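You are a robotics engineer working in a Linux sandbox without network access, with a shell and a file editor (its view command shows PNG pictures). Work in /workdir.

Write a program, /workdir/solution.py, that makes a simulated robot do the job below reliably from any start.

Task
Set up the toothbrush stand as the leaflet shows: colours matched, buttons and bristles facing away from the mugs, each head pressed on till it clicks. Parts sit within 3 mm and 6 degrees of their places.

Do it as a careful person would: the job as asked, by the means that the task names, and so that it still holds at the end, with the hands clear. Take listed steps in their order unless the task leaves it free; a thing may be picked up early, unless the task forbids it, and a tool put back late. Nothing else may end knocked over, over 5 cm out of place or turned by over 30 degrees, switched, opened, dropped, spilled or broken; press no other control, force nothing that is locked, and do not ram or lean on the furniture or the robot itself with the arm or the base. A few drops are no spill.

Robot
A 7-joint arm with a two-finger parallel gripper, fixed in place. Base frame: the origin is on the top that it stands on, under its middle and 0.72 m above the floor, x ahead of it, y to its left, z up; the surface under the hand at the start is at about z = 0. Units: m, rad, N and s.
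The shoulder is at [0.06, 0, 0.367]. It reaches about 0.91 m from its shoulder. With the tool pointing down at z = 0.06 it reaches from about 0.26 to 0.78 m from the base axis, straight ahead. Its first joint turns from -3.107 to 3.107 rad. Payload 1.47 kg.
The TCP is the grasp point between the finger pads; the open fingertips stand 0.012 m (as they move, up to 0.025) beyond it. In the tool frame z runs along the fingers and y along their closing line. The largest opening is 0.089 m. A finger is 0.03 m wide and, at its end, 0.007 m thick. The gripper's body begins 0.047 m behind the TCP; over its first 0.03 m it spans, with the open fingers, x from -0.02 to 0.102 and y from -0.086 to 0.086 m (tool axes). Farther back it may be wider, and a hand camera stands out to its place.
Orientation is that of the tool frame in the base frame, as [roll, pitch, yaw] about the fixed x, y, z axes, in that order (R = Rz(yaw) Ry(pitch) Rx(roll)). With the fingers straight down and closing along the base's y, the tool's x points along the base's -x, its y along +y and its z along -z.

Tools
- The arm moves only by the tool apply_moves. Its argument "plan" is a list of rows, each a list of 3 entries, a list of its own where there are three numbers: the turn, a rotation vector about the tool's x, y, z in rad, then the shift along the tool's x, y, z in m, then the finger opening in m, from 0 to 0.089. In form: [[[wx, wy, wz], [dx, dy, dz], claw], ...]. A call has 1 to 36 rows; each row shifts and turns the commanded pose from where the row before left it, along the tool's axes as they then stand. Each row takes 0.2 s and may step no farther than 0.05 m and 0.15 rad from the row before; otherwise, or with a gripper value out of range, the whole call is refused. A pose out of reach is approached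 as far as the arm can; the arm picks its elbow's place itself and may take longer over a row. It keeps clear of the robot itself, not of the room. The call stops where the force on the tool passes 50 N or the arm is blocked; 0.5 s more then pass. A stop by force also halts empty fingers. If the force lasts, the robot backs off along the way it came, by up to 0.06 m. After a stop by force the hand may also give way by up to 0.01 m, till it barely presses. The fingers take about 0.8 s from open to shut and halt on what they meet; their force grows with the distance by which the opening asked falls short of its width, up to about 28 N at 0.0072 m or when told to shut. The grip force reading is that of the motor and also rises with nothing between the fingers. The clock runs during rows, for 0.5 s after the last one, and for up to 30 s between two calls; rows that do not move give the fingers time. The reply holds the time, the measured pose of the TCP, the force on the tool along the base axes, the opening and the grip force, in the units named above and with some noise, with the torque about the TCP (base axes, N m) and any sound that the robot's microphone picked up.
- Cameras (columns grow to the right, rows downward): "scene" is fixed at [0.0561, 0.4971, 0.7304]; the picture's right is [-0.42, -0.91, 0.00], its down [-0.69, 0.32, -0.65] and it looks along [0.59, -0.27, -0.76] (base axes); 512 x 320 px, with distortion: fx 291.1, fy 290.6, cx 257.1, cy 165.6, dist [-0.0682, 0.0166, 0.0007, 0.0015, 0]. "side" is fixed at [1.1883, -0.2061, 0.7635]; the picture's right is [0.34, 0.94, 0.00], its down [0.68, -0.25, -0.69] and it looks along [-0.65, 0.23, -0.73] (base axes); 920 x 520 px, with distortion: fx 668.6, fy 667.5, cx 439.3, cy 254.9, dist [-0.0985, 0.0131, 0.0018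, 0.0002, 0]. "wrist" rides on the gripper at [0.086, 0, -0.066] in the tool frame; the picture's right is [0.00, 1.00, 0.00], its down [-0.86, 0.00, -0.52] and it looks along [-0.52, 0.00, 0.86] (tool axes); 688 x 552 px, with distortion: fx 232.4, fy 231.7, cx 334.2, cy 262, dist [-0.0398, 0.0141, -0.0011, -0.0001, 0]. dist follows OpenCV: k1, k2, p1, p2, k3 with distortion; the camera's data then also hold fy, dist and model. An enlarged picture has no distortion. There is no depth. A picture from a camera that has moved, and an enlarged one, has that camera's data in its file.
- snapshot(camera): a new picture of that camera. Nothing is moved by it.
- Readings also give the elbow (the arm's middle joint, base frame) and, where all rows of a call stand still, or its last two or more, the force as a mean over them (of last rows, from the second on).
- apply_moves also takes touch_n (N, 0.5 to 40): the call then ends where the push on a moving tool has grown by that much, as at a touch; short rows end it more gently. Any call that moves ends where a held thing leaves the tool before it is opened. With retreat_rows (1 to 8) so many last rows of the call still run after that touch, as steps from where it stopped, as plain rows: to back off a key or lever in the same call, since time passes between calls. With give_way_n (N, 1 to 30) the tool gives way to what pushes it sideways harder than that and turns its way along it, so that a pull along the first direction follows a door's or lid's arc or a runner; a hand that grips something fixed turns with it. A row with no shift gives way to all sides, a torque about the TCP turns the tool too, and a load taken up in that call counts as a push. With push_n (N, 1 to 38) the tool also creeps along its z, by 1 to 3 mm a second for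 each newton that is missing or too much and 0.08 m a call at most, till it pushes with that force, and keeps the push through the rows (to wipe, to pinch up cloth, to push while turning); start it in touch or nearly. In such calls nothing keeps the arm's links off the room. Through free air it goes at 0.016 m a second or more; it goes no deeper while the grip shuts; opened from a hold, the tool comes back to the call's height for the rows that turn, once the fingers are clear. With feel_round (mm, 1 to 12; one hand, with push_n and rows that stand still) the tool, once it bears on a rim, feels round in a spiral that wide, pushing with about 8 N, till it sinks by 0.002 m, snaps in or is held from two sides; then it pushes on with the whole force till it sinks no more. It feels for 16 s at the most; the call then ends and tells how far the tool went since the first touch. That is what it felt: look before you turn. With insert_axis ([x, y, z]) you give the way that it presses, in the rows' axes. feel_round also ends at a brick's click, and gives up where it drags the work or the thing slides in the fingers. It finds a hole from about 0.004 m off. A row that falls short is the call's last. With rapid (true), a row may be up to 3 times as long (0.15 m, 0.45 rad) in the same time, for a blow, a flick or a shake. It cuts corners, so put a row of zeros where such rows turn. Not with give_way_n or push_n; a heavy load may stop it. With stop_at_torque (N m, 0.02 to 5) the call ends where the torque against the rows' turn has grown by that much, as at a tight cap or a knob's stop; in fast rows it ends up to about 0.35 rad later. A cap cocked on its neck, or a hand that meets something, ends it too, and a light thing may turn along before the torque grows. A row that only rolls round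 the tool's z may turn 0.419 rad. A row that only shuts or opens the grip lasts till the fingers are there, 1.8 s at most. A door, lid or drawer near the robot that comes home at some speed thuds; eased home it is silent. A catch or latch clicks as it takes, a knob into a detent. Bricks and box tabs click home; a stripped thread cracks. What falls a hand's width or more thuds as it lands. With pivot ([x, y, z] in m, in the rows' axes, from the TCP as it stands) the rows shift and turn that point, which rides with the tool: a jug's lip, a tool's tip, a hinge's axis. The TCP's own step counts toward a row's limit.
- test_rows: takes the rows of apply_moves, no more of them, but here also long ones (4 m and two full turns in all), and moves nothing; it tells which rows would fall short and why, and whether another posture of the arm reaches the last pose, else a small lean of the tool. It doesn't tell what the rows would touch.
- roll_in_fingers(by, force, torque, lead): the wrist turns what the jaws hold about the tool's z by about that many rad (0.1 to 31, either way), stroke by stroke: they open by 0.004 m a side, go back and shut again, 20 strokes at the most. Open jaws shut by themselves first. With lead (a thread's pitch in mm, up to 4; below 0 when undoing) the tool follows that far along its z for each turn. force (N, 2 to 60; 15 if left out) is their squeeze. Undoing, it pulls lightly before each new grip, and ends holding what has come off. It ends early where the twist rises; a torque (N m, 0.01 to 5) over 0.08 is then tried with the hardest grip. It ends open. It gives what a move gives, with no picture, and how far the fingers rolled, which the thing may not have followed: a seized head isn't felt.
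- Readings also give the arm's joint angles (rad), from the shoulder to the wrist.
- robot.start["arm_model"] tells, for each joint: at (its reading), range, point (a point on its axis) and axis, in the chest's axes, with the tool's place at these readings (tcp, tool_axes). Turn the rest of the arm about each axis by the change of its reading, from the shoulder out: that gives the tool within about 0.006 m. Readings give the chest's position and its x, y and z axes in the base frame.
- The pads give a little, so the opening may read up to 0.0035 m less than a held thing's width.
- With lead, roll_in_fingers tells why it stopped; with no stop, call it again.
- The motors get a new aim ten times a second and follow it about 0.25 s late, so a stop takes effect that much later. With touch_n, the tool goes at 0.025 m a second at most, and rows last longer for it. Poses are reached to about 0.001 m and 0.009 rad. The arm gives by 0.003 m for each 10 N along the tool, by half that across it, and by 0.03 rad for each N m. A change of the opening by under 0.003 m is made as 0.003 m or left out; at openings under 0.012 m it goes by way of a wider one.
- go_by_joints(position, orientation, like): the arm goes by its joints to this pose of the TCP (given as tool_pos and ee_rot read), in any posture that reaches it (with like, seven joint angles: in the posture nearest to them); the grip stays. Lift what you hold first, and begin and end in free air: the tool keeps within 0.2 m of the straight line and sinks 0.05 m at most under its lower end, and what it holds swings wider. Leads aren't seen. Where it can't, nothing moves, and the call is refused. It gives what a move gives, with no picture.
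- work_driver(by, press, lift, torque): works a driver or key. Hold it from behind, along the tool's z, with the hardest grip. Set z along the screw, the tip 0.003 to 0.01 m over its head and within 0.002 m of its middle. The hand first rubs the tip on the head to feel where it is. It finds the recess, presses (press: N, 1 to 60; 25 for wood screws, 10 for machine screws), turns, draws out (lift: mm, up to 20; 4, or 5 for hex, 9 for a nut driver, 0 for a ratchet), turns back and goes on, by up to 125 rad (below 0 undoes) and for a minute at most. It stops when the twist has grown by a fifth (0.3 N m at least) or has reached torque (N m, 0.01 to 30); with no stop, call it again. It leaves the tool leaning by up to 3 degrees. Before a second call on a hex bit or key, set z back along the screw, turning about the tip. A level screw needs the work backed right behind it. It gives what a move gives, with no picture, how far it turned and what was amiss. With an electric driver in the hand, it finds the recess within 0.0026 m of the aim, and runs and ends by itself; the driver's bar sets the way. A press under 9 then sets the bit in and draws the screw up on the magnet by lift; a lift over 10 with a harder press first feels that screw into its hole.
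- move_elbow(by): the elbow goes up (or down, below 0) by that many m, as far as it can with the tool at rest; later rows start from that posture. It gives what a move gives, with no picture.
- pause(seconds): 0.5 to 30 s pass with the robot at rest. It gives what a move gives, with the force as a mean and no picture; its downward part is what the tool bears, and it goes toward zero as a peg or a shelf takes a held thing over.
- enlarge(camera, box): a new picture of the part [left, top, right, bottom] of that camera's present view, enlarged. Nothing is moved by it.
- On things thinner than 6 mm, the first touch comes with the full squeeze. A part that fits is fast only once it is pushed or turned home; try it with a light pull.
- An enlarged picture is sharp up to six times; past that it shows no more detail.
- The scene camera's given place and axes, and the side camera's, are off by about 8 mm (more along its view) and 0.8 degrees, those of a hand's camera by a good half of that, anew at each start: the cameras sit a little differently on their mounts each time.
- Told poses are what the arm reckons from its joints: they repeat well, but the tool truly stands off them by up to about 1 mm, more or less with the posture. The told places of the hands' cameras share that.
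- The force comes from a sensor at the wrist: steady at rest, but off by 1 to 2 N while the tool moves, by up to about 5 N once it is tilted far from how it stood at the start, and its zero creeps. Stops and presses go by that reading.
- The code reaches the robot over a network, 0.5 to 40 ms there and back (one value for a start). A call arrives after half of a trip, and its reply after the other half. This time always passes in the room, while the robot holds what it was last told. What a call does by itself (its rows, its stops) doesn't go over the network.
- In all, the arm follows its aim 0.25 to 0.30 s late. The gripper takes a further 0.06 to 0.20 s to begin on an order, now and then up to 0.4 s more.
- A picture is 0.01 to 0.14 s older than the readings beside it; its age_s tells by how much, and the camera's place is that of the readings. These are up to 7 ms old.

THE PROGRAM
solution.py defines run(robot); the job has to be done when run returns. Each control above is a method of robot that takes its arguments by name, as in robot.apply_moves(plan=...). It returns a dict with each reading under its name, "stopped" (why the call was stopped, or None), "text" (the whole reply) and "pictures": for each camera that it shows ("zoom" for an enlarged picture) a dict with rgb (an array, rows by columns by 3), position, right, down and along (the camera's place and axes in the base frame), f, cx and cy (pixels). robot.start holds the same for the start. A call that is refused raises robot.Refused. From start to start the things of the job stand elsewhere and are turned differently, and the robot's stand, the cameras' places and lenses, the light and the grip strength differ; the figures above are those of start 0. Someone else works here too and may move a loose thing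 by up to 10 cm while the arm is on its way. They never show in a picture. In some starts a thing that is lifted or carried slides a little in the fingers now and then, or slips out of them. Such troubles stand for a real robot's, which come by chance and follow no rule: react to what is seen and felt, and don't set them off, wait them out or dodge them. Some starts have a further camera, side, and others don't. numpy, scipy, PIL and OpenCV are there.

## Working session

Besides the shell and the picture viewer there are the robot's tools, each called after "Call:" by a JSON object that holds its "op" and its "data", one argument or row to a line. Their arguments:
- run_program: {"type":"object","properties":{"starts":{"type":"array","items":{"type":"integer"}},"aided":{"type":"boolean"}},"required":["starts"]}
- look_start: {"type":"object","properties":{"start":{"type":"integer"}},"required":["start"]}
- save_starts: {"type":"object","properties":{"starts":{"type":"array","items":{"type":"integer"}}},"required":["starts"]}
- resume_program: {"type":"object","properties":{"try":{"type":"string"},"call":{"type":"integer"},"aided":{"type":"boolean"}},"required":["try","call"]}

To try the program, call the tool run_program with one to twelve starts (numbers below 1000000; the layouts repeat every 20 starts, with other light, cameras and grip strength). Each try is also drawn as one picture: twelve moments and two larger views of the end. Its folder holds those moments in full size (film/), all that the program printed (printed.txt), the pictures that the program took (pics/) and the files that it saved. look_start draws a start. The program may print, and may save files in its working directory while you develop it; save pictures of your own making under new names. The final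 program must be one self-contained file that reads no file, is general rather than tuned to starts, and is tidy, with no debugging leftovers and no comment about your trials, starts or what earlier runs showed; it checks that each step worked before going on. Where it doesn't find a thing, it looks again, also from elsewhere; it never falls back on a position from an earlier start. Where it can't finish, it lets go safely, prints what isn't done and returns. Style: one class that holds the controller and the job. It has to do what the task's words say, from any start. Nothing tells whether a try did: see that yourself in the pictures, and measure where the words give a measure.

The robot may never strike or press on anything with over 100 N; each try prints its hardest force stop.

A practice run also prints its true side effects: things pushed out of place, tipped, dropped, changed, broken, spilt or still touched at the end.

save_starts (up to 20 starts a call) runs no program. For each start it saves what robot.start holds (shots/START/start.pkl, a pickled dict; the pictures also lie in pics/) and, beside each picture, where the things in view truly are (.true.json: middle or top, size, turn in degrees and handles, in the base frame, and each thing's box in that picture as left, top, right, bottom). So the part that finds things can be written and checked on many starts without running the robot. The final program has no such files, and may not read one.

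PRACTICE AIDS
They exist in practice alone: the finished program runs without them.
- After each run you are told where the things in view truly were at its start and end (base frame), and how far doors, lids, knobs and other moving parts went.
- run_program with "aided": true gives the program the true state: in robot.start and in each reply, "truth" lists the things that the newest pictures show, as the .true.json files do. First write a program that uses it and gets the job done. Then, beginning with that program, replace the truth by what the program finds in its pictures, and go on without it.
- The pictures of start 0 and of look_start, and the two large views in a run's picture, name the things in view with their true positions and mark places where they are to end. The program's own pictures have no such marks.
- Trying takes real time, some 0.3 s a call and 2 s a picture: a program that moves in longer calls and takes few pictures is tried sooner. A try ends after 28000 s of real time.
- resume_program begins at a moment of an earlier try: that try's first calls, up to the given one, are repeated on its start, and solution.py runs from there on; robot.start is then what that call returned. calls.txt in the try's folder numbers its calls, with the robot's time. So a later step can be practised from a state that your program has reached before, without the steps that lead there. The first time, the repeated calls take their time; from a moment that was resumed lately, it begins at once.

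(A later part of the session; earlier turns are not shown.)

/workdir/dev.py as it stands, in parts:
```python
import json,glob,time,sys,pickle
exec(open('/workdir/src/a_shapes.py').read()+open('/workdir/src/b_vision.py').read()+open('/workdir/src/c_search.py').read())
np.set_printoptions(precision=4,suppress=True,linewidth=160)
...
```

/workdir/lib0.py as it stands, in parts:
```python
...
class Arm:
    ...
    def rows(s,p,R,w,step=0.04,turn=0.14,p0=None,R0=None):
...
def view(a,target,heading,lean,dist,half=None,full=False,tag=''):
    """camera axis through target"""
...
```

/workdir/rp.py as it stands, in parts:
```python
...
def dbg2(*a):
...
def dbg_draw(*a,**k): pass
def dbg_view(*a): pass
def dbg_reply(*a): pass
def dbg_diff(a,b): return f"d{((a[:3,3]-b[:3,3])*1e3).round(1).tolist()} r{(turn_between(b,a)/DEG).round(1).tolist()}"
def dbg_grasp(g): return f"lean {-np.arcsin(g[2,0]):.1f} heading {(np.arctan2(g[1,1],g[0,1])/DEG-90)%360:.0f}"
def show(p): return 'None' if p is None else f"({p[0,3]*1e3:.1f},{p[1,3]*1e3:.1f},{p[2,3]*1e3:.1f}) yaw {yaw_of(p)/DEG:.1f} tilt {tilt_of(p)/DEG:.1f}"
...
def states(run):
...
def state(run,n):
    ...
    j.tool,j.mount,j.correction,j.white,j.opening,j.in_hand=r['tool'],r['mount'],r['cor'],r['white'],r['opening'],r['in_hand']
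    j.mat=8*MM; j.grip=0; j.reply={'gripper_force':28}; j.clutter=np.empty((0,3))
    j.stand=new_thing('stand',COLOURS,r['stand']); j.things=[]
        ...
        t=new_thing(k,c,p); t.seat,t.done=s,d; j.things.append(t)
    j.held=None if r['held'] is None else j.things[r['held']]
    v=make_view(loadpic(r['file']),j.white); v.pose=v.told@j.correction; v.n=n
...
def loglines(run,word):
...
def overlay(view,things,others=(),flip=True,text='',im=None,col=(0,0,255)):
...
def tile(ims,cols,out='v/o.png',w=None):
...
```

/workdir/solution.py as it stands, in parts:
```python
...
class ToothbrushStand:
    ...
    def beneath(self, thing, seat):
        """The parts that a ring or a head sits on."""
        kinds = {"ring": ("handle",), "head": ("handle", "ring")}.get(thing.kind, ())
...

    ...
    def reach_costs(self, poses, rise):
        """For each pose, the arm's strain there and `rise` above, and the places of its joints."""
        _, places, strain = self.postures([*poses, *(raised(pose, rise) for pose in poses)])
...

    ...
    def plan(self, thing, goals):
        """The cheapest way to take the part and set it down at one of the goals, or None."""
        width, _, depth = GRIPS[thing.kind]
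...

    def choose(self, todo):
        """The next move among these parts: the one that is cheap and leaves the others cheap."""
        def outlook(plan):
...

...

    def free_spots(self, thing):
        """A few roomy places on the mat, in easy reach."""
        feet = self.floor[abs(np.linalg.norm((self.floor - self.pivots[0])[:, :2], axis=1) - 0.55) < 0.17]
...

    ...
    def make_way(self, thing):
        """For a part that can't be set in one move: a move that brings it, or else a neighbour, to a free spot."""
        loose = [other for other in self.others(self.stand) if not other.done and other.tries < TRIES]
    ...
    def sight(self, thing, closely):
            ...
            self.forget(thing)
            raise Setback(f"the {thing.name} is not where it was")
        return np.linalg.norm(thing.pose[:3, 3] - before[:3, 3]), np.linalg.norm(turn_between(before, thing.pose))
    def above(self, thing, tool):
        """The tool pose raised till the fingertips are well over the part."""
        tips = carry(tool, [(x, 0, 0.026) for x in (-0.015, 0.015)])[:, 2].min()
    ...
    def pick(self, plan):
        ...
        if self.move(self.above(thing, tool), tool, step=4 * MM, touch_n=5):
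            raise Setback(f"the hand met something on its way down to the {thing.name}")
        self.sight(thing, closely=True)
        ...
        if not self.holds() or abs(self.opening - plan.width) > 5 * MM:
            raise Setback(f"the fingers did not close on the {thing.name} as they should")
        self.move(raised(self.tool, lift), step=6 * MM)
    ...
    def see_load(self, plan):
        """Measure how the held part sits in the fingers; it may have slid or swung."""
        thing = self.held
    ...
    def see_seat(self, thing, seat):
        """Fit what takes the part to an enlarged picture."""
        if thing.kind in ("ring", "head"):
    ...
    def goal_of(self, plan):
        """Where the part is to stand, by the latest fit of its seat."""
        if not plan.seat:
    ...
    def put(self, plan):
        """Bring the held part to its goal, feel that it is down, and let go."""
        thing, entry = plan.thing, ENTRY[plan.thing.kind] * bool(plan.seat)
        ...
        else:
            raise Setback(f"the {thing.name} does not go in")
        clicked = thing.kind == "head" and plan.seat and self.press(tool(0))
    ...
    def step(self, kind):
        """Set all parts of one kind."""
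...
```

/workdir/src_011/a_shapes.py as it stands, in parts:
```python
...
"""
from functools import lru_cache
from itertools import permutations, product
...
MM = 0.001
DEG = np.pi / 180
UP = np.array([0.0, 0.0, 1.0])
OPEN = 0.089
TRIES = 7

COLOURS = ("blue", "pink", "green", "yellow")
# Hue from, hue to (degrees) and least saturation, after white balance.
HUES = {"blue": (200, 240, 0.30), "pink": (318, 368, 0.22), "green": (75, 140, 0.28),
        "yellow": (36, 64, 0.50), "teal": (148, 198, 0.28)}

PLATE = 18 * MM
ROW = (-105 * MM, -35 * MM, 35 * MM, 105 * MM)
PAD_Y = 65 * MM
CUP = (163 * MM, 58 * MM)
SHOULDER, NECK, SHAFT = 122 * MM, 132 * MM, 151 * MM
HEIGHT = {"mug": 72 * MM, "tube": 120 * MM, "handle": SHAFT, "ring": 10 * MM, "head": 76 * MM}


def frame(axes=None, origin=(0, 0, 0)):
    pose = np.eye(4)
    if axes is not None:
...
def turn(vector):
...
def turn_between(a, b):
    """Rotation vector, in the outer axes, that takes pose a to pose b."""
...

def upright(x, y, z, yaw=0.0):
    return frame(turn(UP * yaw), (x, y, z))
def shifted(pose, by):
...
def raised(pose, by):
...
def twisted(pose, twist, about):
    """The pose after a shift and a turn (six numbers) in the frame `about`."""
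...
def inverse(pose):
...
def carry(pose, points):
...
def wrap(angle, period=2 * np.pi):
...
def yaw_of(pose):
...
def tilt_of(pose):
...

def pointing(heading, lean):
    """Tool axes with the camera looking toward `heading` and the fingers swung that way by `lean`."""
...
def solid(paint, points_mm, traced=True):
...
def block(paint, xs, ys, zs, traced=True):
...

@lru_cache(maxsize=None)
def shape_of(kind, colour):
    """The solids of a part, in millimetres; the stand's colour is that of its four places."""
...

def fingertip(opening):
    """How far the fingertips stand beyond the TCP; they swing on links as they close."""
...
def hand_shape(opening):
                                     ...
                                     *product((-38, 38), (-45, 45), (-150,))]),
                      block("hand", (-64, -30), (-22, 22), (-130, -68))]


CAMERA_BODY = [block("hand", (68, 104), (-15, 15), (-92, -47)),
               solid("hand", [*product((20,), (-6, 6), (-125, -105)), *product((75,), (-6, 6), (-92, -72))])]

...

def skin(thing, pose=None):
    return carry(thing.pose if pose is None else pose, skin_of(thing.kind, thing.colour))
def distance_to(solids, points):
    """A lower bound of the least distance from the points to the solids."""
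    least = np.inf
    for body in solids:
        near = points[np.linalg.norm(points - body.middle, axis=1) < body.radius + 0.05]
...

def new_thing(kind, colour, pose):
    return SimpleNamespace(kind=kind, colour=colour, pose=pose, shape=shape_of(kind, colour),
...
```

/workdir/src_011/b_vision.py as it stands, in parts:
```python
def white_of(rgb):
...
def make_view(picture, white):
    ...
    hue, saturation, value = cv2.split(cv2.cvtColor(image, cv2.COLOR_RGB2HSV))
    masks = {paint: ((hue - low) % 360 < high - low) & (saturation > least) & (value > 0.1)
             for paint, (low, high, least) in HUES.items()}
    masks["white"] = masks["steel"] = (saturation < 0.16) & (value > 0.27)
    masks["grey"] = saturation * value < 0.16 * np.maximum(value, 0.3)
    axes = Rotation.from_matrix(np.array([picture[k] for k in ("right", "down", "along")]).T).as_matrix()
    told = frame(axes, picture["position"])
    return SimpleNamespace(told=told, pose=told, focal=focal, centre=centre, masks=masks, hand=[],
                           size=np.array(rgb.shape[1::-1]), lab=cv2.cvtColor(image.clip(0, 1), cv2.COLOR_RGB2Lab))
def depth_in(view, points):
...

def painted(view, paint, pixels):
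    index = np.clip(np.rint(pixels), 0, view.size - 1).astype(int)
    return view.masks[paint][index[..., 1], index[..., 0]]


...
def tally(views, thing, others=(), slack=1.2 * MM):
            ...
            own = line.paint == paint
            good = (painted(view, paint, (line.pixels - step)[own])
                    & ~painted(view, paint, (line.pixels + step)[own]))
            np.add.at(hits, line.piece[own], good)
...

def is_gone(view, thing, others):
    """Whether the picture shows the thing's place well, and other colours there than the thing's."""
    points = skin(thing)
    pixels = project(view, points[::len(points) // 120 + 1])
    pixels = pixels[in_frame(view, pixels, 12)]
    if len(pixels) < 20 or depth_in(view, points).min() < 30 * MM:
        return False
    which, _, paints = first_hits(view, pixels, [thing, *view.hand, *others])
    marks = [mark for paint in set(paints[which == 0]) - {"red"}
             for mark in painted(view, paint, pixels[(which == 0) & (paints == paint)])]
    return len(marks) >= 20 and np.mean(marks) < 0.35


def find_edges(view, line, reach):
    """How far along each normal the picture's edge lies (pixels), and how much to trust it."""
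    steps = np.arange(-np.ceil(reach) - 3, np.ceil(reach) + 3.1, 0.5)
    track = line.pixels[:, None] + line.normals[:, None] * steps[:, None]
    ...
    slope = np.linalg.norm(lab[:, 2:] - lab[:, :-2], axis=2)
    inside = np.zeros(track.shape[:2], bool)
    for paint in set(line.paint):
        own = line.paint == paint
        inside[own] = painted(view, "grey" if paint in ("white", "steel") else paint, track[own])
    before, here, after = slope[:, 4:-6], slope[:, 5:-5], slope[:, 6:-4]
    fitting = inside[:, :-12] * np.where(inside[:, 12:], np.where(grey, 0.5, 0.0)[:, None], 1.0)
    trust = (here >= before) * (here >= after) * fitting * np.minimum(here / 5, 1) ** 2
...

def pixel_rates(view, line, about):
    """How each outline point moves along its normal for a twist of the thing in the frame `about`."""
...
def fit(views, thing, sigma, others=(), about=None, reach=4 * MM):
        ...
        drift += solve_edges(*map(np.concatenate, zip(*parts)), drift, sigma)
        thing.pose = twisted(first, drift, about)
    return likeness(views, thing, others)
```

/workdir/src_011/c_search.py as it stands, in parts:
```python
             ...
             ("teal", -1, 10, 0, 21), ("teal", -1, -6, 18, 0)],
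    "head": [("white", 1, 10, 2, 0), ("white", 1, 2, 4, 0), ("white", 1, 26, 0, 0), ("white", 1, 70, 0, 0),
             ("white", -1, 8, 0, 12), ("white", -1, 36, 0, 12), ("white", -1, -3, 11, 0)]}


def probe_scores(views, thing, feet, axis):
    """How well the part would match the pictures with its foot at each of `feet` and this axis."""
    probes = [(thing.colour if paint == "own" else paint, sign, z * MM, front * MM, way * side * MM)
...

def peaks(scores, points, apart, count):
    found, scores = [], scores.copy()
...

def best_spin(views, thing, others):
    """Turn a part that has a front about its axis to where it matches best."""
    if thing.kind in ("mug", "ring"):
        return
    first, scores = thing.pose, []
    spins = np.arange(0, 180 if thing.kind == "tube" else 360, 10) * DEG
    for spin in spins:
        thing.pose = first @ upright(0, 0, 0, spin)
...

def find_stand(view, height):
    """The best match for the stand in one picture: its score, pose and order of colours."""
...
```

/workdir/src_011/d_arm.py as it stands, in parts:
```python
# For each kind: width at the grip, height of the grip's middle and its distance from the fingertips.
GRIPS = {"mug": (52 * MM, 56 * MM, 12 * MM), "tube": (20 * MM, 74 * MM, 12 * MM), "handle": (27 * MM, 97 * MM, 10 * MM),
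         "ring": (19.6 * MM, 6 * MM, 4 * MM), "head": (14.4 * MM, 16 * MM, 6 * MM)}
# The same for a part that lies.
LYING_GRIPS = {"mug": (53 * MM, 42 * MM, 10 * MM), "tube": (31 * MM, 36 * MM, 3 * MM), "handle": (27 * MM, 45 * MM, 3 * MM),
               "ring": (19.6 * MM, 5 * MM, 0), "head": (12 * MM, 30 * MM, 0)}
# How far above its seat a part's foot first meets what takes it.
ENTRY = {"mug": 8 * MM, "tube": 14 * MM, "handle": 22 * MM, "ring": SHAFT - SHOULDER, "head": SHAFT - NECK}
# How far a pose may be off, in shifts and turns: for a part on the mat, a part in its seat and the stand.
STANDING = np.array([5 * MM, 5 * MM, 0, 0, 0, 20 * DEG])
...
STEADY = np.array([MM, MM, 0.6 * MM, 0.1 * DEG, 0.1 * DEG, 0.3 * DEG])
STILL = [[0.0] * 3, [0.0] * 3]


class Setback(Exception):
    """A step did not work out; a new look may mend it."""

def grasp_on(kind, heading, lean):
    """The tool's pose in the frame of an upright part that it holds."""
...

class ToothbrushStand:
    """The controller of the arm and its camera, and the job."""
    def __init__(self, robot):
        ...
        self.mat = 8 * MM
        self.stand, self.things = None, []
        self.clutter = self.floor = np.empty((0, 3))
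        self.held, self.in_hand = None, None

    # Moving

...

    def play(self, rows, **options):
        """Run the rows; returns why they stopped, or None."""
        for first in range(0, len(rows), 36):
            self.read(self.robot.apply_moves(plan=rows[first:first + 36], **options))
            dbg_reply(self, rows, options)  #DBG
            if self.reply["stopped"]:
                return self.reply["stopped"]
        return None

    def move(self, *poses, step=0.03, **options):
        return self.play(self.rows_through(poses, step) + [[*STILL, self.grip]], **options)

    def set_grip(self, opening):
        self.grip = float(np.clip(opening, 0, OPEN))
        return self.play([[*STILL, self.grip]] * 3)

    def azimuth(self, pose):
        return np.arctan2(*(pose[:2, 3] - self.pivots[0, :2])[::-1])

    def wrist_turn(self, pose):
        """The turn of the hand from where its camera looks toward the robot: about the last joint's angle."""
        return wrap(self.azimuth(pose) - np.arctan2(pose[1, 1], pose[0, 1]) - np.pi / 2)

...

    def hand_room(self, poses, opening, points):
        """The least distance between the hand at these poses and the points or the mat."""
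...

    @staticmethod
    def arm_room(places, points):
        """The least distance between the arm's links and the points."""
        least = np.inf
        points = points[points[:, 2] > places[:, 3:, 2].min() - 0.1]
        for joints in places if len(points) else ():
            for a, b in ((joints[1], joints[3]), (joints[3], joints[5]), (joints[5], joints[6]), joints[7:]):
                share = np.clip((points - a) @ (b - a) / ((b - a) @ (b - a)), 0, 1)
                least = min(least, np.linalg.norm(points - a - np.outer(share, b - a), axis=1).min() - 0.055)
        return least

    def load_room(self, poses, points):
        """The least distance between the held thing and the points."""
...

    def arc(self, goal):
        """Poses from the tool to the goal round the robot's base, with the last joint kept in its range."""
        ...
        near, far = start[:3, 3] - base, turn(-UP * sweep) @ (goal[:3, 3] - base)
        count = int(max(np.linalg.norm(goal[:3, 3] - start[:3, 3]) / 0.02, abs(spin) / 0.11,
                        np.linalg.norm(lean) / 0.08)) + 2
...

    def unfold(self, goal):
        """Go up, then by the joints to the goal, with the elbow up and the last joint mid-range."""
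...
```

View /workdir/v/o.png

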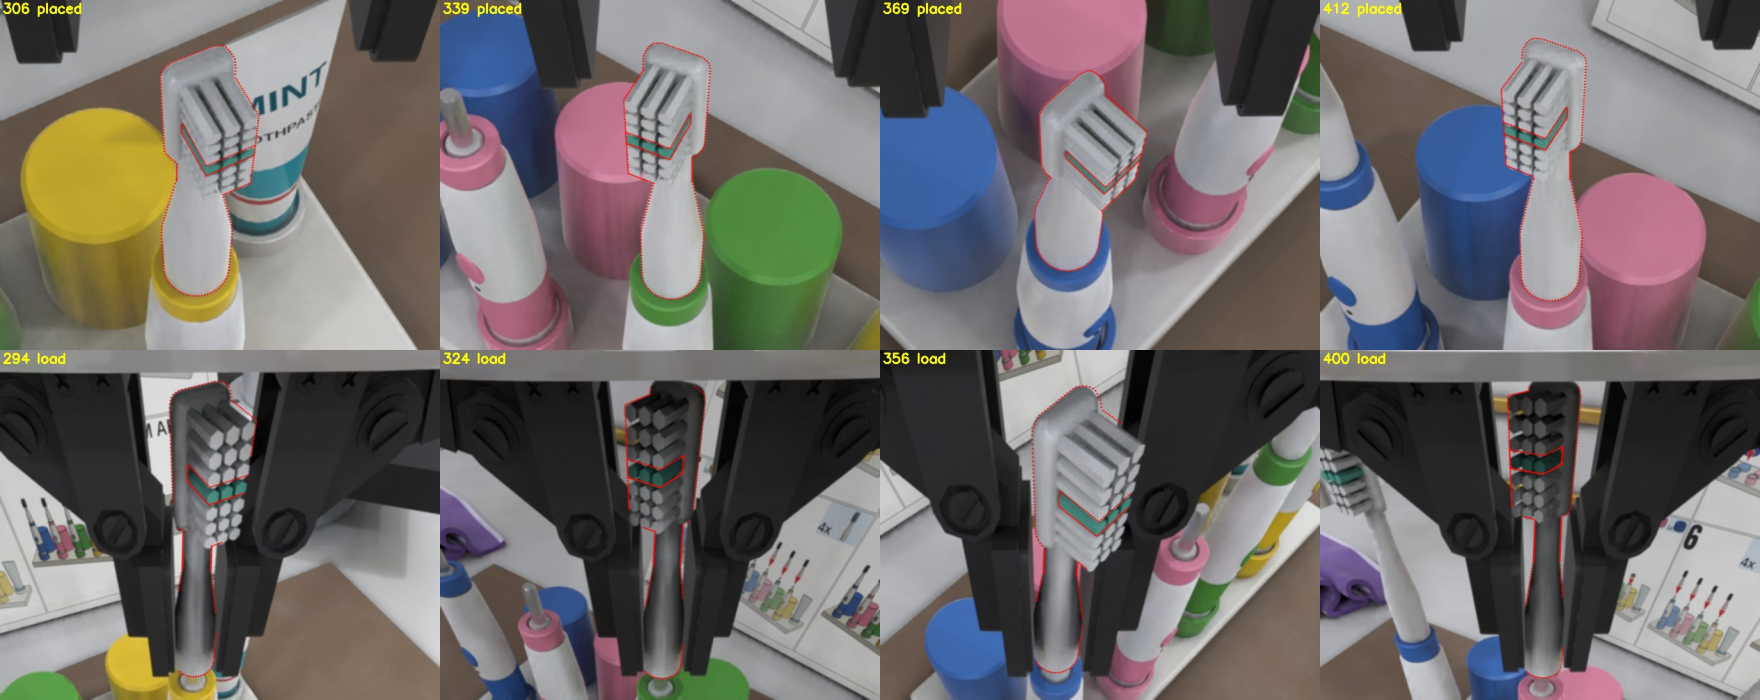

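```bash
cd /workdir && python3 - <<'E'
import re
def sub(path, old, new, count=1):
    s=open(path).read(); assert s.count(old)>=1,(path,old); open(path,'w').write(s.replace(old,new,count))
A='src/a_shapes.py'
sub(A,'''# Hue from, hue to (degrees) and least saturation, after white balance.
HUES = {"blue": (200, 240, 0.30), "pink": (318, 368, 0.22), "green": (75, 140, 0.28),
        "yellow": (36, 64, 0.50), "teal": (148, 198, 0.28)}
''','''ORDER = ("mug", "tube", "handle", "ring", "head")
# Hue from and to (degrees), least saturation, and least saturation under a sheen, after white balance.
HUES = {"blue": (200, 240, 0.30, 0.12), "pink": (318, 368, 0.22, 0.10), "green": (75, 140, 0.28, 0.12),
        "yellow": (36, 64, 0.50, 0.30), "teal": (148, 198, 0.28, 0.12)}
''')
sub(A,'''HEIGHT = {"mug": 72 * MM, "tube": 120 * MM, "handle": SHAFT, "ring": 10 * MM, "head": 76 * MM}
''','''HEIGHT = {"mug": 72 * MM, "tube": 120 * MM, "handle": SHAFT, "ring": 10 * MM, "head": 76 * MM}
# The turn about its axis after which a part looks the same again.
PERIOD = {"mug": 15 * DEG, "tube": np.pi, "handle": 2 * np.pi, "ring": 15 * DEG, "head": 2 * np.pi}
ROUND = ("mug", "ring")
''')
sub(A,'TRIES = 7','TRIES = 8')
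sub(A,'''def pointing(heading, lean):''','''def heading_of(tool):
    return np.arctan2(tool[1, 1], tool[0, 1]) - np.pi / 2


def pointing(heading, lean):''')
sub(A,'''def fingertip(opening):''','''def squashed(shape, across, share):
    """The solids pressed together to this share of their size along the direction `across`."""
    scale = np.eye(3) - (1 - share) * np.outer(across, across)
    return [solid(body.paint, body.points @ scale / MM) for body in shape]


def fingertip(opening):''')
sub(A,'block("hand", (-64, -30), (-22, 22), (-130, -68))]','block("hand", (-57, -30), (-22, 22), (-130, -81))]')
sub(A,'''CAMERA_BODY = [block("hand", (68, 104), (-15, 15), (-92, -47)),
''','''CAMERA_BODY = [solid("hand", [(x, y, z) for x, z in ((74, -71), (94, -59), (108, -82), (88, -94)) for y in (-18, 18)]),
''')
s=open(A).read()
i=s.index('@lru_cache(maxsize=None)\ndef skin_of'); j=s.index('def skin(thing')
s=s[:i]+'''def spread_over(solids, gap):
    """Points spread over the solids' surfaces."""
    points = []
    for face in np.concatenate([body.faces for body in solids]):
        count = int(np.ptp(face, axis=0).max() / gap) + 1
        a, b = np.triu_indices(count + 1)
        points.append(np.c_[a, b - a, count - b] @ face / count)
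    points = np.vstack(points)
    points = points[np.argsort(-np.hypot(points[:, 0], points[:, 1]) - points[:, 2])]
    return points[np.unique((points // gap).astype(int), axis=0, return_index=True)[1]]


@lru_cache(maxsize=None)
def skin_of(kind, colour):
    return spread_over(shape_of(kind, colour), (8 if kind == "stand" else 4) * MM)


@lru_cache(maxsize=None)
def hand_skin(opening):
    return spread_over(hand_shape(opening) + CAMERA_BODY, 8 * MM)


'''+s[j:]
i=s.index('def new_thing')
s=s[:i]+'''def lowest(solids, pose):
    return min(carry(pose, body.points)[:, 2].min() for body in solids)


def new_thing(kind, colour, pose=None):
    return SimpleNamespace(kind=kind, colour=colour, pose=pose, shape=shape_of(kind, colour),
                           name=f"{colour} {kind}" if colour in COLOURS else kind, seat=None,
                           done=False, clicked=False, tries=0, failed=[])


def has_fallen(thing):
    return thing.pose is not None and tilt_of(thing.pose) > 7 * DEG


'''
open(A,'w').write(s)

B='src/b_vision.py'
sub(B,'''    masks = {paint: ((hue - low) % 360 < high - low) & (saturation > least) & (value > 0.1)
             for paint, (low, high, least) in HUES.items()}
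    masks["white"] = masks["steel"] = (saturation < 0.16) & (value > 0.27)
    masks["grey"] = saturation * value < 0.16 * np.maximum(value, 0.3)
''','''    masks, tints = {}, {}
    for paint, (low, high, least, faint) in HUES.items():
        in_hue = ((hue - low) % 360 < high - low) & (value > 0.1)
        masks[paint], tints[paint] = in_hue & (saturation > least), in_hue & (saturation > faint)
    masks["white"] = masks["steel"] = (saturation < 0.16) & (value > 0.27)
    tints["white"] = tints["steel"] = saturation * value < 0.16 * np.maximum(value, 0.3)
''')
sub(B,'masks=masks, hand=[],','masks=masks, tints=tints, hand=[],')
sub(B,'''def painted(view, paint, pixels):
    index = np.clip(np.rint(pixels), 0, view.size - 1).astype(int)
    return view.masks[paint][index[..., 1], index[..., 0]]
''','''def painted(view, paint, pixels, faintly=False):
    index = np.clip(np.rint(pixels), 0, view.size - 1).astype(int)
    return (view.tints if faintly else view.masks)[paint][index[..., 1], index[..., 0]]
''')
sub(B,'''            good = (painted(view, paint, (line.pixels - step)[own])
''','''            good = (painted(view, paint, (line.pixels - step)[own], faintly=paint != "white")
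''')
s=open(B).read()
i=s.index('def is_gone'); j=s.index('def find_edges')
s=s[:i]+'''def is_gone(view, thing, others):
    """Whether the picture shows most of the thing's place, and other colours there than the thing's."""
    points = skin(thing)
    if depth_in(view, points).min() < 30 * MM:
        return False
    pixels = project(view, points[::len(points) // 150 + 1])
    which, _, paints = first_hits(view, pixels, [thing, *view.hand, *others])
    seen = (which == 0) & in_frame(view, pixels, 12)
    if seen.sum() < 0.6 * max((which >= 0).sum(), 20):
        return False
    shares = [painted(view, paint, pixels[seen & (paints == paint)], faintly=paint != "white").mean()
              for paint in set(paints[seen]) - {"red"} if (paints[seen] == paint).sum() > 15]
    return min(shares, default=1) < 0.25


'''+s[j:]
s=s.replace('''    inside = np.zeros(track.shape[:2], bool)
    for paint in set(line.paint):
        own = line.paint == paint
        inside[own] = painted(view, "grey" if paint in ("white", "steel") else paint, track[own])
''','''    inside, beyond = np.zeros((2, *track.shape[:2]), bool)
    for paint in set(line.paint):
        own = line.paint == paint
        inside[own] = painted(view, paint, track[own], faintly=True)
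        beyond[own] = painted(view, paint, track[own], faintly=paint in ("white", "steel"))
''').replace('np.where(inside[:, 12:], np.where','np.where(beyond[:, 12:], np.where')
s=s.replace('''        thing.pose = twisted(first, drift, about)
    return likeness(views, thing, others)
''','''        thing.pose = twisted(first, drift, about)
    return quality(views, thing, others)

''')
s=s.replace('''def pixel_rates(''','''def quality(views, thing, others=()):
    """From 0 to 2; about 1 and more where the thing is truly there."""
    return likeness(views, thing, others) + support(views, thing, others)


def pixel_rates(''')
open(B,'w').write(s)
E
python3 - <<'E'
from importlib import import_module
import os; os.chdir('/workdir')
from rp import *
# check_round views: snapshots (not enlarged) with nothing held, after the survey
for s in (0,1,2,4,5,6,7,8):
    run=f'011_start{s}'; out=[]
    for n,r in states(run).items():
        if 'zoom' in r['file'] or r['held'] is not None or not r['things'] or n<20: continue
        j,v=state(run,n)
        for t in j.others(j.stand):
            if is_gone(v,t,j.others(t)): out.append(f'{n}:{t.name}{"*" if t.done else ""}')
    print(s,out)
E
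```

```text
0 ['117:tube*', '136:tube*', '155:tube*']
1 []
2 ['94:yellow ring', '141:tube*', '160:tube*', '179:tube*']
4 ['126:tube*']
5 []
6 ['391:yellow handle*', '391:yellow ring*', '391:head*']
7 ['132:tube*', '151:tube*', '170:tube*']
8 []
```

```bash
cd /workdir && python3 - <<'E'
from rp import *
ims=[]
for s,n,name in ((0,117,'tube'),(2,94,'yellow ring'),(2,141,'tube'),(4,126,'tube'),(6,391,'yellow handle'),(7,132,'tube')):
    j,v=state(f'011_start{s}',n); t=[t for t in j.things if t.name==name][0]
    c=project(v,skin(t).mean(0)).astype(int); im=overlay(v,[t],j.others(),flip=False); im=np.pad(im,((100,100),(100,100),(0,0)))[c[1]:c[1]+200,c[0]:c[0]+200]
    ims.append(cv2.resize(im[::-1,::-1],None,fx=1.5,fy=1.5))
tile(ims,6)
E
```

```text
(no output)
```

View /workdir/v/o.png

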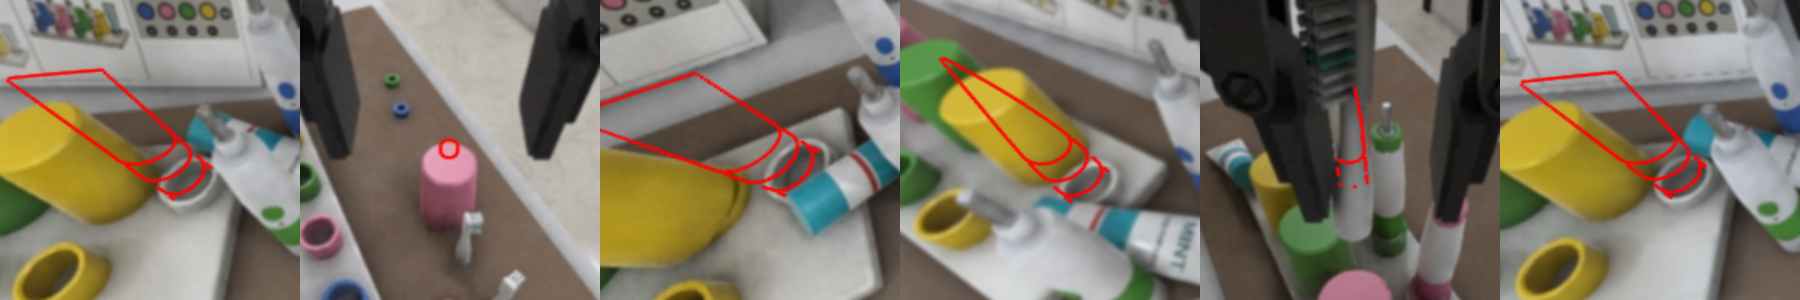

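```bash
cd /workdir && python3 - <<'E'
C='src/c_search.py'
s=open(C).read()
i=s.index('def probe_scores'); j=s.index('def peaks')
s=s[:i]+'''def unexplained(view, things):
    """The picture with masks that leave out what these things account for."""
    masks = {paint: mask.astype(np.uint8) for paint, mask in view.masks.items()}
    for thing in things:
        for body in thing.shape:
            corners = carry(thing.pose, body.points)
            if body.paint in masks and depth_in(view, corners).min() > 10 * MM:
                hull = cv2.convexHull(project(view, corners).astype(np.int32))
                cv2.fillConvexPoly(masks[body.paint], hull, 0)
                cv2.polylines(masks[body.paint], [hull], True, 0, 2)
    masks["thin"] = cv2.morphologyEx(masks["white"], cv2.MORPH_TOPHAT, np.ones((23, 23), np.uint8))
    return SimpleNamespace(**{**vars(view), "masks": {paint: mask > 0 for paint, mask in masks.items()}})


def probes_of(thing):
    return [(thing.colour if paint == "own" else paint, sign, z * MM, front * MM, way * side * MM)
            for paint, sign, z, front, side in PROBES[thing.kind] for way in ((1, -1) if side else (1,))]


def votes_for(views, paint, points):
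    """In how many of the pictures each point has this paint."""
    pixels = (project(view, points) for view in views)
    return sum(painted(view, paint, at) & in_frame(view, at) for view, at in zip(views, pixels))


def probe_scores(views, thing, feet, axis):
    """How well the part would match the pictures with its foot at each of `feet` and this axis."""
    probes = probes_of(thing)
    signs = np.array([probe[1] for probe in probes])
    weights = np.where(signs > 0, 1 / (signs > 0).sum(), -1 / (signs < 0).sum())
    total, count = np.zeros(len(feet)), np.zeros(len(feet))
    for view in views:
        front = view.pose[:3, 3] - feet
        end = np.sign(front @ axis)[:, None]
        front -= np.outer(front @ axis, axis)
        front /= np.linalg.norm(front, axis=1, keepdims=True) + 1e-9
        side = np.cross(axis, front)
        pixels = [project(view, feet + z * axis + f * front * (1 if 0 < z < HEIGHT[thing.kind] else end) + s * side)
                  for _, _, z, f, s in probes]
        score = np.maximum(weights @ [painted(view, probe[0], at) for probe, at in zip(probes, pixels)], 0)
        seen = in_frame(view, np.array(pixels)).all(0)
        total += seen * score ** 2
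        count += seen * np.where(score > 0, 1, 0.3)
    return total / (count + 1)


'''+s[j:]
i=s.index('def best_spin')
s=s[:i]+'''def guesses_for(views, thing, marks, axes, count):
    """The likeliest poses of a part with one of these axes and its first probe at one of the marks."""
    paint, _, height, _, _ = probes_of(thing)[0]
    votes = votes_for(views, paint, marks)
    best = np.argsort(-votes)[:300000 // len(axes)]
    marks = marks[best[votes[best] >= max(2, votes.max() // 2)]]
    ends = np.vstack([np.c_[marks - height * axis, marks + (HEIGHT[thing.kind] - height) * axis] for axis in axes])
    scores = np.concatenate([probe_scores(views, thing, marks - height * axis, axis) for axis in axes])
    scores[ends[:, [2, 5]].min(1) < -5 * MM] = 0
    return [frame(Rotation.align_vectors([axes[k // len(marks)]], [UP])[0].as_matrix(), ends[k, :3])
            for k in peaks(scores, ends, 0.016 + HEIGHT[thing.kind] / 8, count)]


'''+s[i:]
s=s.replace('''    if thing.kind in ("mug", "ring"):
        return
    first, scores = thing.pose, []
    spins = np.arange(0, 180 if thing.kind == "tube" else 360, 10) * DEG
''','''    if thing.kind in ROUND:
        return
    first, scores = thing.pose, []
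    spins = np.arange(0, PERIOD[thing.kind] - DEG, 10 * DEG)
''')
s=s.replace('''def find_stand(''','''def fit_freely(views, thing, sigma, others):
    """Fit a part whose turn about its axis is unknown."""
    fit(views, thing, sigma * [1, 1, 1, 1, 1, 0], others)
    best_spin(views, thing, others)
    return fit(views, thing, sigma * [1, 1, 1, 1, 1, thing.kind not in ROUND], others)


def find_stand(''')
s=s.replace('''    "head": [("white", 1, 10, 2, 0), ("white", 1, 2, 4, 0),''','''    "head": [("thin", 1, 10, 2, 0), ("white", 1, 2, 4, 0),''')
s=s.replace('''("white", -1, -3, 11, 0)]}
''','''("white", -1, -3, 11, 0)]}
# The ways that a fallen part's axis may point.
ANY_AXIS = [UP] + [turn(UP * yaw * DEG) @ turn([tilt * DEG, 0, 0]) @ UP
                   for tilt in (20, 55, 75, 90, 105, 125) for yaw in range(0, 360, 30 if tilt == 20 else 12)]
''')
open(C,'w').write(s)

D='src/d_arm.py'
s=open(D).read()
i=s.index('# The same for a part that lies.'); j=s.index('# How far above its seat')
s=s[:i]+'''# For a part that lies: widths and heights at which it can be gripped.
LYING_GRIPS = {"mug": ((53, 42), (51, 56)), "tube": ((31, 16), (32, 34)), "handle": ((27, 30), (27, 60), (27, 85)),
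               "ring": ((19.6, 5),), "head": ((14.4, 15), (13, 22))}
# Which way the camera, in the stand's frame, best sees a part go into its seat.
VANTAGE = {"tube": np.pi, "handle": np.pi / 2, "ring": np.pi / 2, "head": np.pi / 2}
'''+s[j:]
s=s.replace('"tube": (20 * MM, 74 * MM, 12 * MM)','"tube": (19 * MM, 74 * MM, 12 * MM)')
s=s.replace('''GRIPS = {"mug": (52 * MM, 56 * MM, 12 * MM), "tube": (19 * MM, 74 * MM, 12 * MM), "handle": (27 * MM, 97 * MM, 10 * MM),
         "ring": (19.6 * MM, 6 * MM, 4 * MM), "head": (14.4 * MM, 16 * MM, 6 * MM)}''','''GRIPS = {"mug": (52, 56, 12), "tube": (19, 74, 12), "handle": (27, 97, 10), "ring": (19.6, 6, 4), "head": (14.4, 16, 6)}''')
s=s.replace('# For each kind: width at the grip,','# For each kind, in millimetres: width at the grip,')
i=s.index('# How far a pose may be off'); j=s.index('class Setback')
s=s[:i]+'''# How far a pose may be off, in shifts and turns: for a part on the mat, in its seat or fallen, and for the stand.
STANDING = np.array([5 * MM, 5 * MM, 0, 0, 0, 20 * DEG])
SEATED = np.array([0.7 * MM, 0.7 * MM, MM, 1.5 * DEG, 1.5 * DEG, 8 * DEG])
FALLEN = np.array([4 * MM, 4 * MM, 4 * MM, 8 * DEG, 8 * DEG, 20 * DEG])
STEADY = np.array([MM, MM, 0.6 * MM, 0.1 * DEG, 0.1 * DEG, 0.3 * DEG])
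STILL = [[0.0] * 3, [0.0] * 3]
CELL, CELLS = 5 * MM, 520


'''+s[j:]
i=s.index('def grasp_on'); j=s.index('class ToothbrushStand')
s=s[:i]+'''def cells_of(points):
    return tuple(np.moveaxis(np.clip(points[..., :2] / CELL + CELLS / 2, 0, CELLS - 1).astype(int), -1, 0))


def pads_only(thing, grasp, width):
    """Whether nothing of the hand but its pads would touch the part; `grasp` is the tool's pose in its frame."""
    return distance_to(hand_shape(round(width, 3))[2:] + CAMERA_BODY, skin(thing, inverse(grasp))) > MM


@lru_cache(maxsize=None)
def upright_grasps(kind, colour):
    """The grasps on a part that stands, each with a cost for how awkward it is and the width that it holds."""
    width, height, depth = np.array(GRIPS[kind]) * MM
    headings = {"tube": (0, 180), "handle": range(30, 151, 10)}.get(kind, range(0, 360, 15))
    found = []
    for heading, lean in product(np.array(headings) * DEG, np.arange(-0.9, 0.71, 0.1)):
        aside = np.clip(-20 * MM * lean, -6 * MM, 6 * MM) if kind == "ring" else 0
        level = max(height, 2 * MM + depth * np.cos(lean) + (13 * MM - abs(aside)) * abs(np.sin(lean)))
        grasp = frame(pointing(heading, lean), UP * level) @ frame(None, (aside, 0, depth - fingertip(width)))
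        if pads_only(new_thing(kind, colour), grasp, width):
            found.append((4 * lean ** 2 + 0.3 * np.cos(heading) ** 2 * (kind in ("handle", "head")), grasp, width))
    return found


def lying_grasps(thing):
    """The same for a part that lies: the fingers close across it and stay just above what it lies on."""
    floor, along, found = lowest(thing.shape, thing.pose), np.arctan2(*thing.pose[1::-1, 2]), []
    for (width, height), side, lean in product(np.array(LYING_GRIPS[thing.kind]) * MM, (0, np.pi),
                                               np.arange(-1.1, 0.81, 0.1)):
        corner = (np.clip(30 * MM * lean, -11 * MM, 11 * MM), 0, fingertip(width))
        tool = frame(pointing(along + side, lean), carry(thing.pose, UP * height) - UP * 12 * MM)
        tool = tool @ frame(None, np.negative(corner))
        tool = raised(tool, max(0, floor + 1.5 * MM - lowest(hand_shape(round(width, 3))[:2], tool)))
        grasp = inverse(thing.pose) @ tool
        if pads_only(thing, grasp, width):
            found.append((lean ** 4 + tilt_of(grasp @ np.diag([1, -1, -1, 1])) ** 2 / 2, grasp, width))
    return found


'''+s[j:]
s=s.replace('''        self.held, self.in_hand = None, None
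''','''        self.held, self.in_hand = None, None
        self.unloaded, self.mistaken = self.force, []
''')
i=s.index('    def play('); j=s.index('    def move(')
s=s[:i]+'''    def play(self, rows, **options):
        """Run the rows; True if a touch that was asked for ended them."""
        for first in range(0, len(rows), 36):
            self.read(self.robot.apply_moves(plan=rows[first:first + 36], **options))
            dbg_reply(self, rows, options)  #DBG
            stopped = self.reply["stopped"]
            if self.held and not self.holds():
                raise Setback(f"the {self.held.name} slipped out of the fingers")
            if stopped and "touch_n" not in options:
                raise Setback(f"the move was stopped: {stopped}")
            if stopped:
                return True
        return False

    def holds(self):
        return (self.reply["gripper_force"] > 3 and self.opening > 2 * MM
                and "left the tool" not in (self.reply["stopped"] or ""))

'''+s[j:]
s=s.replace('''        return self.play([[*STILL, self.grip]] * 3)''','''        self.play([[*STILL, self.grip]] * 3)''')
s=s.replace('''        return wrap(self.azimuth(pose) - np.arctan2(pose[1, 1], pose[0, 1]) - np.pi / 2)''','''        return wrap(self.azimuth(pose) - heading_of(pose) - np.pi)''')
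i=s.index('    def hand_room('); j=s.index('    @staticmethod\n    def arm_room')
s=s[:i]+'''    @staticmethod
    def hand_room(pose, opening, points, floor):
        """The least distance between the hand at this pose and the points; the floor may come nearer."""
        solids = hand_shape(round(opening, 3)) + CAMERA_BODY
        near = points[abs(points - carry(pose, (0.02, 0, -0.06))).max(1) < 0.17]
        return min(distance_to(solids, carry(inverse(pose), near)), lowest(solids[2:], pose) - floor - 3 * MM,
                   10 * (lowest(solids[:2], pose) - floor))

'''+s[j:]
s=s.replace('''        least = np.inf
        points = points[points[:, 2] > places[:, 3:, 2].min() - 0.1]''','''        least = places[:, 3:, 2].min() - 0.075
        points = points[points[:, 2] > least - 0.025]''').replace('"""The least distance between the arm\'s links and the points."""','"""The least distance between the arm\'s links and the points or the table."""')
i=s.index('    def load_room('); j=s.index('    def arc(')
s=s[:i]+'''    def skyline(self, points):
        """For each cell of the table, the height of what stands on it or close by."""
        heights = np.full((CELLS, CELLS), self.mat, np.float32)
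        np.maximum.at(heights, cells_of(points), points[:, 2])
        heights = cv2.dilate(heights, cv2.getStructuringElement(cv2.MORPH_ELLIPSE, (7, 7)))
        # Loose parts may have been moved, so the empty hand passes over the tallest of them.
        loose = [HEIGHT[thing.kind] for thing in self.things if not thing.seat and not self.held]
        return np.maximum(heights, self.mat + max(loose, default=0))

'''+s[j:]
i=s.index('        count = int(max(np.linalg.norm(goal[:3, 3] - start'); j=s.index('    def unfold(')
s=s[:i]+'''        count = 3 * int(max(np.linalg.norm(goal[:3, 3] - start[:3, 3]) / 0.02, abs(spin) / 0.11,
                            np.linalg.norm(lean) / 0.08) + 3)
        shares = (1 - np.cos(np.linspace(0, np.pi, count + 1))) / 4 + np.linspace(0, 0.5, count + 1)
        return np.array([frame(turn(UP * spin * s) @ turn(lean * s) @ start[:3, :3],
                               base + turn(UP * sweep * s) @ (near + (far - near) * s)) for s in shares])

    def route(self, goal):
        """A clear way, within reach, to the goal or above it; it keeps a load low and over the mat."""
        arc, points = self.arc(goal), self.obstacles()
        skyline, body = self.skyline(points), hand_skin(round(max(self.opening, self.grip), 3))
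        if self.held:
            body = np.vstack([body, skin(self.held, self.in_hand)[::3]])
        body, ends = body @ arc[:, :3, :3].transpose(0, 2, 1), arc[[0, -1], 2, 3]
        across, phase = np.cross(UP, goal[:3, 3] - self.tool[:3, 3]), np.linspace(0, np.pi, len(arc))
        across /= max(np.linalg.norm(across), 0.2)
        ways = []
        for bow, bend in product(np.arange(-0.15, 0.16, 0.05), (-0.04, 0, 0.04)):
            track = arc[:, :3, 3] + np.outer(bow * np.sin(phase) + bend * np.sin(2 * phase), across)
            level = np.maximum((skyline[cells_of(body + track[:, None])] - body[..., 2]).max(1) + 0.02, ends.min())
            level[[0, -1]] = np.maximum(level[[0, -1]], ends)
            level = np.minimum(np.maximum.accumulate(level), np.maximum.accumulate(level[::-1])[::-1])
            run = np.r_[0, np.cumsum(np.linalg.norm(np.diff(track[:, :2], axis=0), axis=1))]
            track[:, 2] = (level - 2 * np.maximum(abs(run[:, None] - run) - 0.015, 0)).max(1)
            off_mat = cKDTree(self.floor[:, :2]).query(track[:, :2])[0] if self.held else 0
            cost = np.gradient(run) @ (0.05 + track[:, 2] - ends.min() + 4 * np.maximum(off_mat - 0.02, 0))
            ways += [(cost + extra, track + UP * extra) for extra in (0, 0.06)]
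        for _, track in sorted(ways, key=lambda way: way[0]):
            path = [frame(pose[:3, :3], point) for pose, point in zip(arc[::3], track[::3])]
            _, places, strain = self.postures(path[2:])
            if np.isfinite(strain).all() and self.arm_room(places[::-2], points) > 4 * MM:
                return path
        return None

    def travel(self, goal):
        """Go to the goal, or as low above it as is surely clear."""
        path = self.route(goal)
        if path is None:
            raise Setback("no clear way for the hand")
        self.move(path[0], *path, step=0.035)
        sag = self.postures(path[-1:])[1][0, 3, 2] - self.reply["elbow"][2]
        if sag > 0.05:
            dbg('elbow', sag)  #DBG
            self.read(self.robot.move_elbow(by=float(sag)))
        self.unloaded = self.force

'''+s[j:]
open(D,'w').write(s)

A='src/a_shapes.py'
s=open(A).read()
s=s.replace('''def has_fallen(thing):
    return thing.pose is not None and tilt_of(thing.pose) > 7 * DEG
''','''def is_lying(thing):
    return tilt_of(thing.pose) > 35 * DEG
''')
open(A,'w').write(s)
E
cat > src/e_look.py <<'E'
    # Looking

    def look(self, at=None):
        """A picture of the hand camera; with `at`, enlarged round these points."""
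        if at is None:
            picture = self.robot.snapshot(camera="wrist")["pictures"]["wrist"]
        else:
            self.lens.pose = self.tool @ self.mount @ self.correction
            pixels = np.clip(project(self.lens, at), 0, self.lens.size)
            half = np.clip((np.ptp(pixels, axis=0) / 2 + 12) / self.lens.size, 1 / 12, 0.5).max() * self.lens.size
            middle = np.clip((pixels.min(0) + pixels.max(0)) / 2, half, self.lens.size - half)
            box = np.r_[middle - half, middle + half].astype(int).tolist()
            picture = self.robot.enlarge(camera="wrist", box=box)["pictures"]["zoom"]
        view = make_view(picture, self.white)
        view.pose, self.mount = view.told @ self.correction, inverse(self.tool) @ view.told
        view.hand = [SimpleNamespace(pose=self.tool, shape=hand_shape(round(self.opening, 3)))]
        dbg_view(self, view)  #DBG
        return view

    def close_up(self, thing):
        return self.look(carry(thing.pose, skin_of(thing.kind, thing.colour) * [1.3, 1.3, 1]))

    def viewpoint(self, target, wrist_turn, lean, distance):
        """The tool pose from which the camera looks at the target."""
        tool = frame(pointing(self.azimuth(frame(None, target)) + np.pi - wrist_turn, lean))
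        camera = tool @ self.mount
        return shifted(tool, target - distance * camera[:3, 2] - camera[:3, 3])

    def locate_stand(self):
        """Find the stand roughly, from the first pictures or else by looking round."""
        guesses = [find_stand(make_view(picture, white_of(picture["rgb"])), self.mat + PLATE)
                   for picture in self.robot.start["pictures"].values()]
        targets = [pose[:3, 3] for score, pose, _ in sorted(guesses, key=lambda guess: -guess[0]) if score > 0.7]
        targets += [self.pivots[0] * [1, 1, 0] + turn(UP * angle * DEG) @ [0.45, 0, 0]
                    for angle in (0, -50, 50, -95, 95)]
        for target in targets:
            goal = self.viewpoint(target, 0, -0.2, 0.45)
            if np.isfinite(self.postures([goal])[2][0]):
                self.unfold(goal)
                view = self.look()
                score, pose, order = find_stand(view, self.mat + PLATE)
                if score > 0.85:
                    self.stand = new_thing("stand", order, pose)
                    return view
        raise RuntimeError("the stand was not found")

    def calibrate(self, views):
        """Fit the stand's pose and the camera's true place on the hand to several pictures together."""
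        first, drift = self.stand.pose, np.zeros(12)
        sigma = np.array([20 * MM, 20 * MM, 1e-5, 1e-6, 1e-6, 5 * DEG, *[5 * MM] * 3, *[DEG] * 3])
        for reach in np.array([13, 10, 7, 5, 3, 2, 1.5, 1.5]) * MM:
            parts = []
            for view in views:
                line = outline(view, self.stand)
                span = max(2.5, reach * view.focal[0] / depth_in(view, line.points).mean())
                rates = np.c_[pixel_rates(view, line, self.stand.pose), -pixel_rates(view, line, view.pose)]
                parts.append((rates, *find_edges(view, line, span), np.full(len(rates), max(1.0, span / 3))))
            drift += solve_edges(*map(np.concatenate, zip(*parts)), drift, sigma)
            self.stand.pose, self.correction = twisted(first, drift[:6], first), frame(turn(drift[9:]), drift[6:9])
            for view in views:
                view.pose = view.told @ self.correction
        self.surveyed = self.stand.pose
        dbg('cal', (drift[6:9] / MM).round(2), (drift[9:] / DEG).round(2), show(self.stand.pose), likeness(views, self.stand))  #DBG
        if likeness(views, self.stand) < 0.7:
            raise RuntimeError("the pictures of the stand don't agree")

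    def tour(self):
        """Pictures of the whole mat from several sides, and enlarged ones of the stand."""
        self.grip, wide, close = OPEN, [], []
        for spot, wrist_turn, lean, distance in (((0.02, 0.02), 1.5, 0, 0.35), ((-0.17, -0.06), 0.5, -0.3, 0.36),
                                                 ((0, 0.02), 0, -0.4, 0.33), ((0, 0.02), -0.9, 0.15, 0.35),
                                                 ((0, 0.02), -1.7, -0.1, 0.34), ((0.18, -0.05), -0.3, 0, 0.36)):
            goal = self.viewpoint(carry(self.stand.pose, (*spot, 0)), wrist_turn, lean, distance)
            goal = raised(goal, max(0, 0.26 - goal[2, 3]))
            if self.route(goal):
                self.travel(goal)
                wide.append(self.look())
                if abs(spot[0]) < 0.1:
                    close.append(self.look(np.vstack([skin(thing) for thing in self.others()
                                                      if thing.seat or thing is self.stand])))
        if len(close) < 2:
            raise RuntimeError("the hand can't get round the stand")
        return wide, close

    def survey(self):
        """Find the stand, the camera's true place, the parts and what else stands near."""
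        first = self.locate_stand()
        wide, close = self.tour()
        self.calibrate(close)
        wide.insert(0, first)
        for view in wide:
            view.pose = view.told @ self.correction
        self.things = [new_thing(kind, colour) for kind in ("mug", "handle", "ring") for colour in self.stand.colour]
        self.things += [new_thing("tube", None)] + [new_thing("head", None) for _ in ROW]
        for thing in self.things:
            self.search(thing, wide)
        points = np.vstack([triangulate(a, b) for a, b in zip(wide, wide[1:])])
        pins = [thing.pose[:3, 3] + UP * z for thing in self.others() if thing.kind == "head" for z in (5 * MM, 15 * MM)]
        self.clutter = np.vstack([self.without_parts(points), *pins])
        feet = np.array([thing.pose[:3, 3] for thing in self.others()])
        grid = np.mgrid[-1:1:0.015, -1:1:0.015].reshape(2, -1).T
        edges = ConvexHull(feet[:, :2], qhull_options="QJ").equations
        grid = grid[(grid @ edges[:, :2].T + edges[:, 2]).max(1) < -0.01]
        self.floor = np.c_[grid, np.full(len(grid), self.mat)]

    def without_parts(self, points):
        """Those of the points that lie close together, above the table and on none of the parts, and the leaflet."""
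        points = points[(points[:, 2] > 0.04) & (np.linalg.norm(points - self.stand.pose[:3, 3], axis=1) < 0.7)
                        & (np.linalg.norm((points - self.pivots[0])[:, :2], axis=1) > 0.17)]
        known = np.vstack([skin(thing)[::5] for thing in self.others()])
        points = points[cKDTree(known).query(points)[0] > 0.03]
        points = points[cKDTree(points).query_ball_point(points, 0.03, return_length=True) > 3]
        return np.vstack([points, sheet_through(points)])

    def look_over(self):
        """Look at everything again: check that each part is where it was, and find those that are not."""
        wide, close = self.tour()
        self.stand.pose = self.surveyed
        if likeness(close, self.stand, self.others(self.stand)) < 0.4:
            return self.survey()
        for thing in self.others(self.stand):
            views, before = close if thing.seat else wide, thing.pose
            score = fit(views, thing, SEATED * [1, 1, 1, 0.3, 0.3, 0], self.others(thing), reach=2 * MM)
            dbg('still there', thing.name, round(score, 2), dbg_diff(thing.pose, before))  #DBG
            if score < 0.7 or np.linalg.norm(thing.pose[:3, 3] - before[:3, 3]) > 3 * MM:
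                self.forget(thing)
            else:
                thing.pose = before
        for thing in self.things:
            if thing.pose is None:
                thing.tries += 1
                self.search(thing, wide)
                if thing.pose is not None and self.freedom(thing) is FALLEN:
                    self.study(thing)

    def forget(self, thing, mistaken=False):
        if mistaken:
            self.mistaken.append((thing.kind, thing.pose[:3, 3]))
        thing.pose, thing.seat, thing.done = None, None, False

    def freedom(self, thing):
        if thing.seat:
            return SEATED
        return STANDING if tilt_of(thing.pose) < 1e-3 and abs(thing.pose[2, 3] - self.mat) < 1e-4 else FALLEN

    def guesses(self, thing, views):
        """Groups of poses, each with its seat, that a lost part may have: on the mat, in a seat, or fallen."""
        views = [unexplained(view, self.others(thing)) for view in views]
        grid = carry(self.stand.pose, np.mgrid[-0.55:0.55:2.5 * MM, -0.3:0.3:2.5 * MM, :1].reshape(3, -1).T) * [1, 1, 0]
        marks = grid + UP * (self.mat + probes_of(thing)[0][2])
        yield [(pose, None) for pose in guesses_for(views, thing, marks, [UP], 3)]
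        yield [(raised(self.seat_pose(thing.kind, seat), gap * MM), seat)
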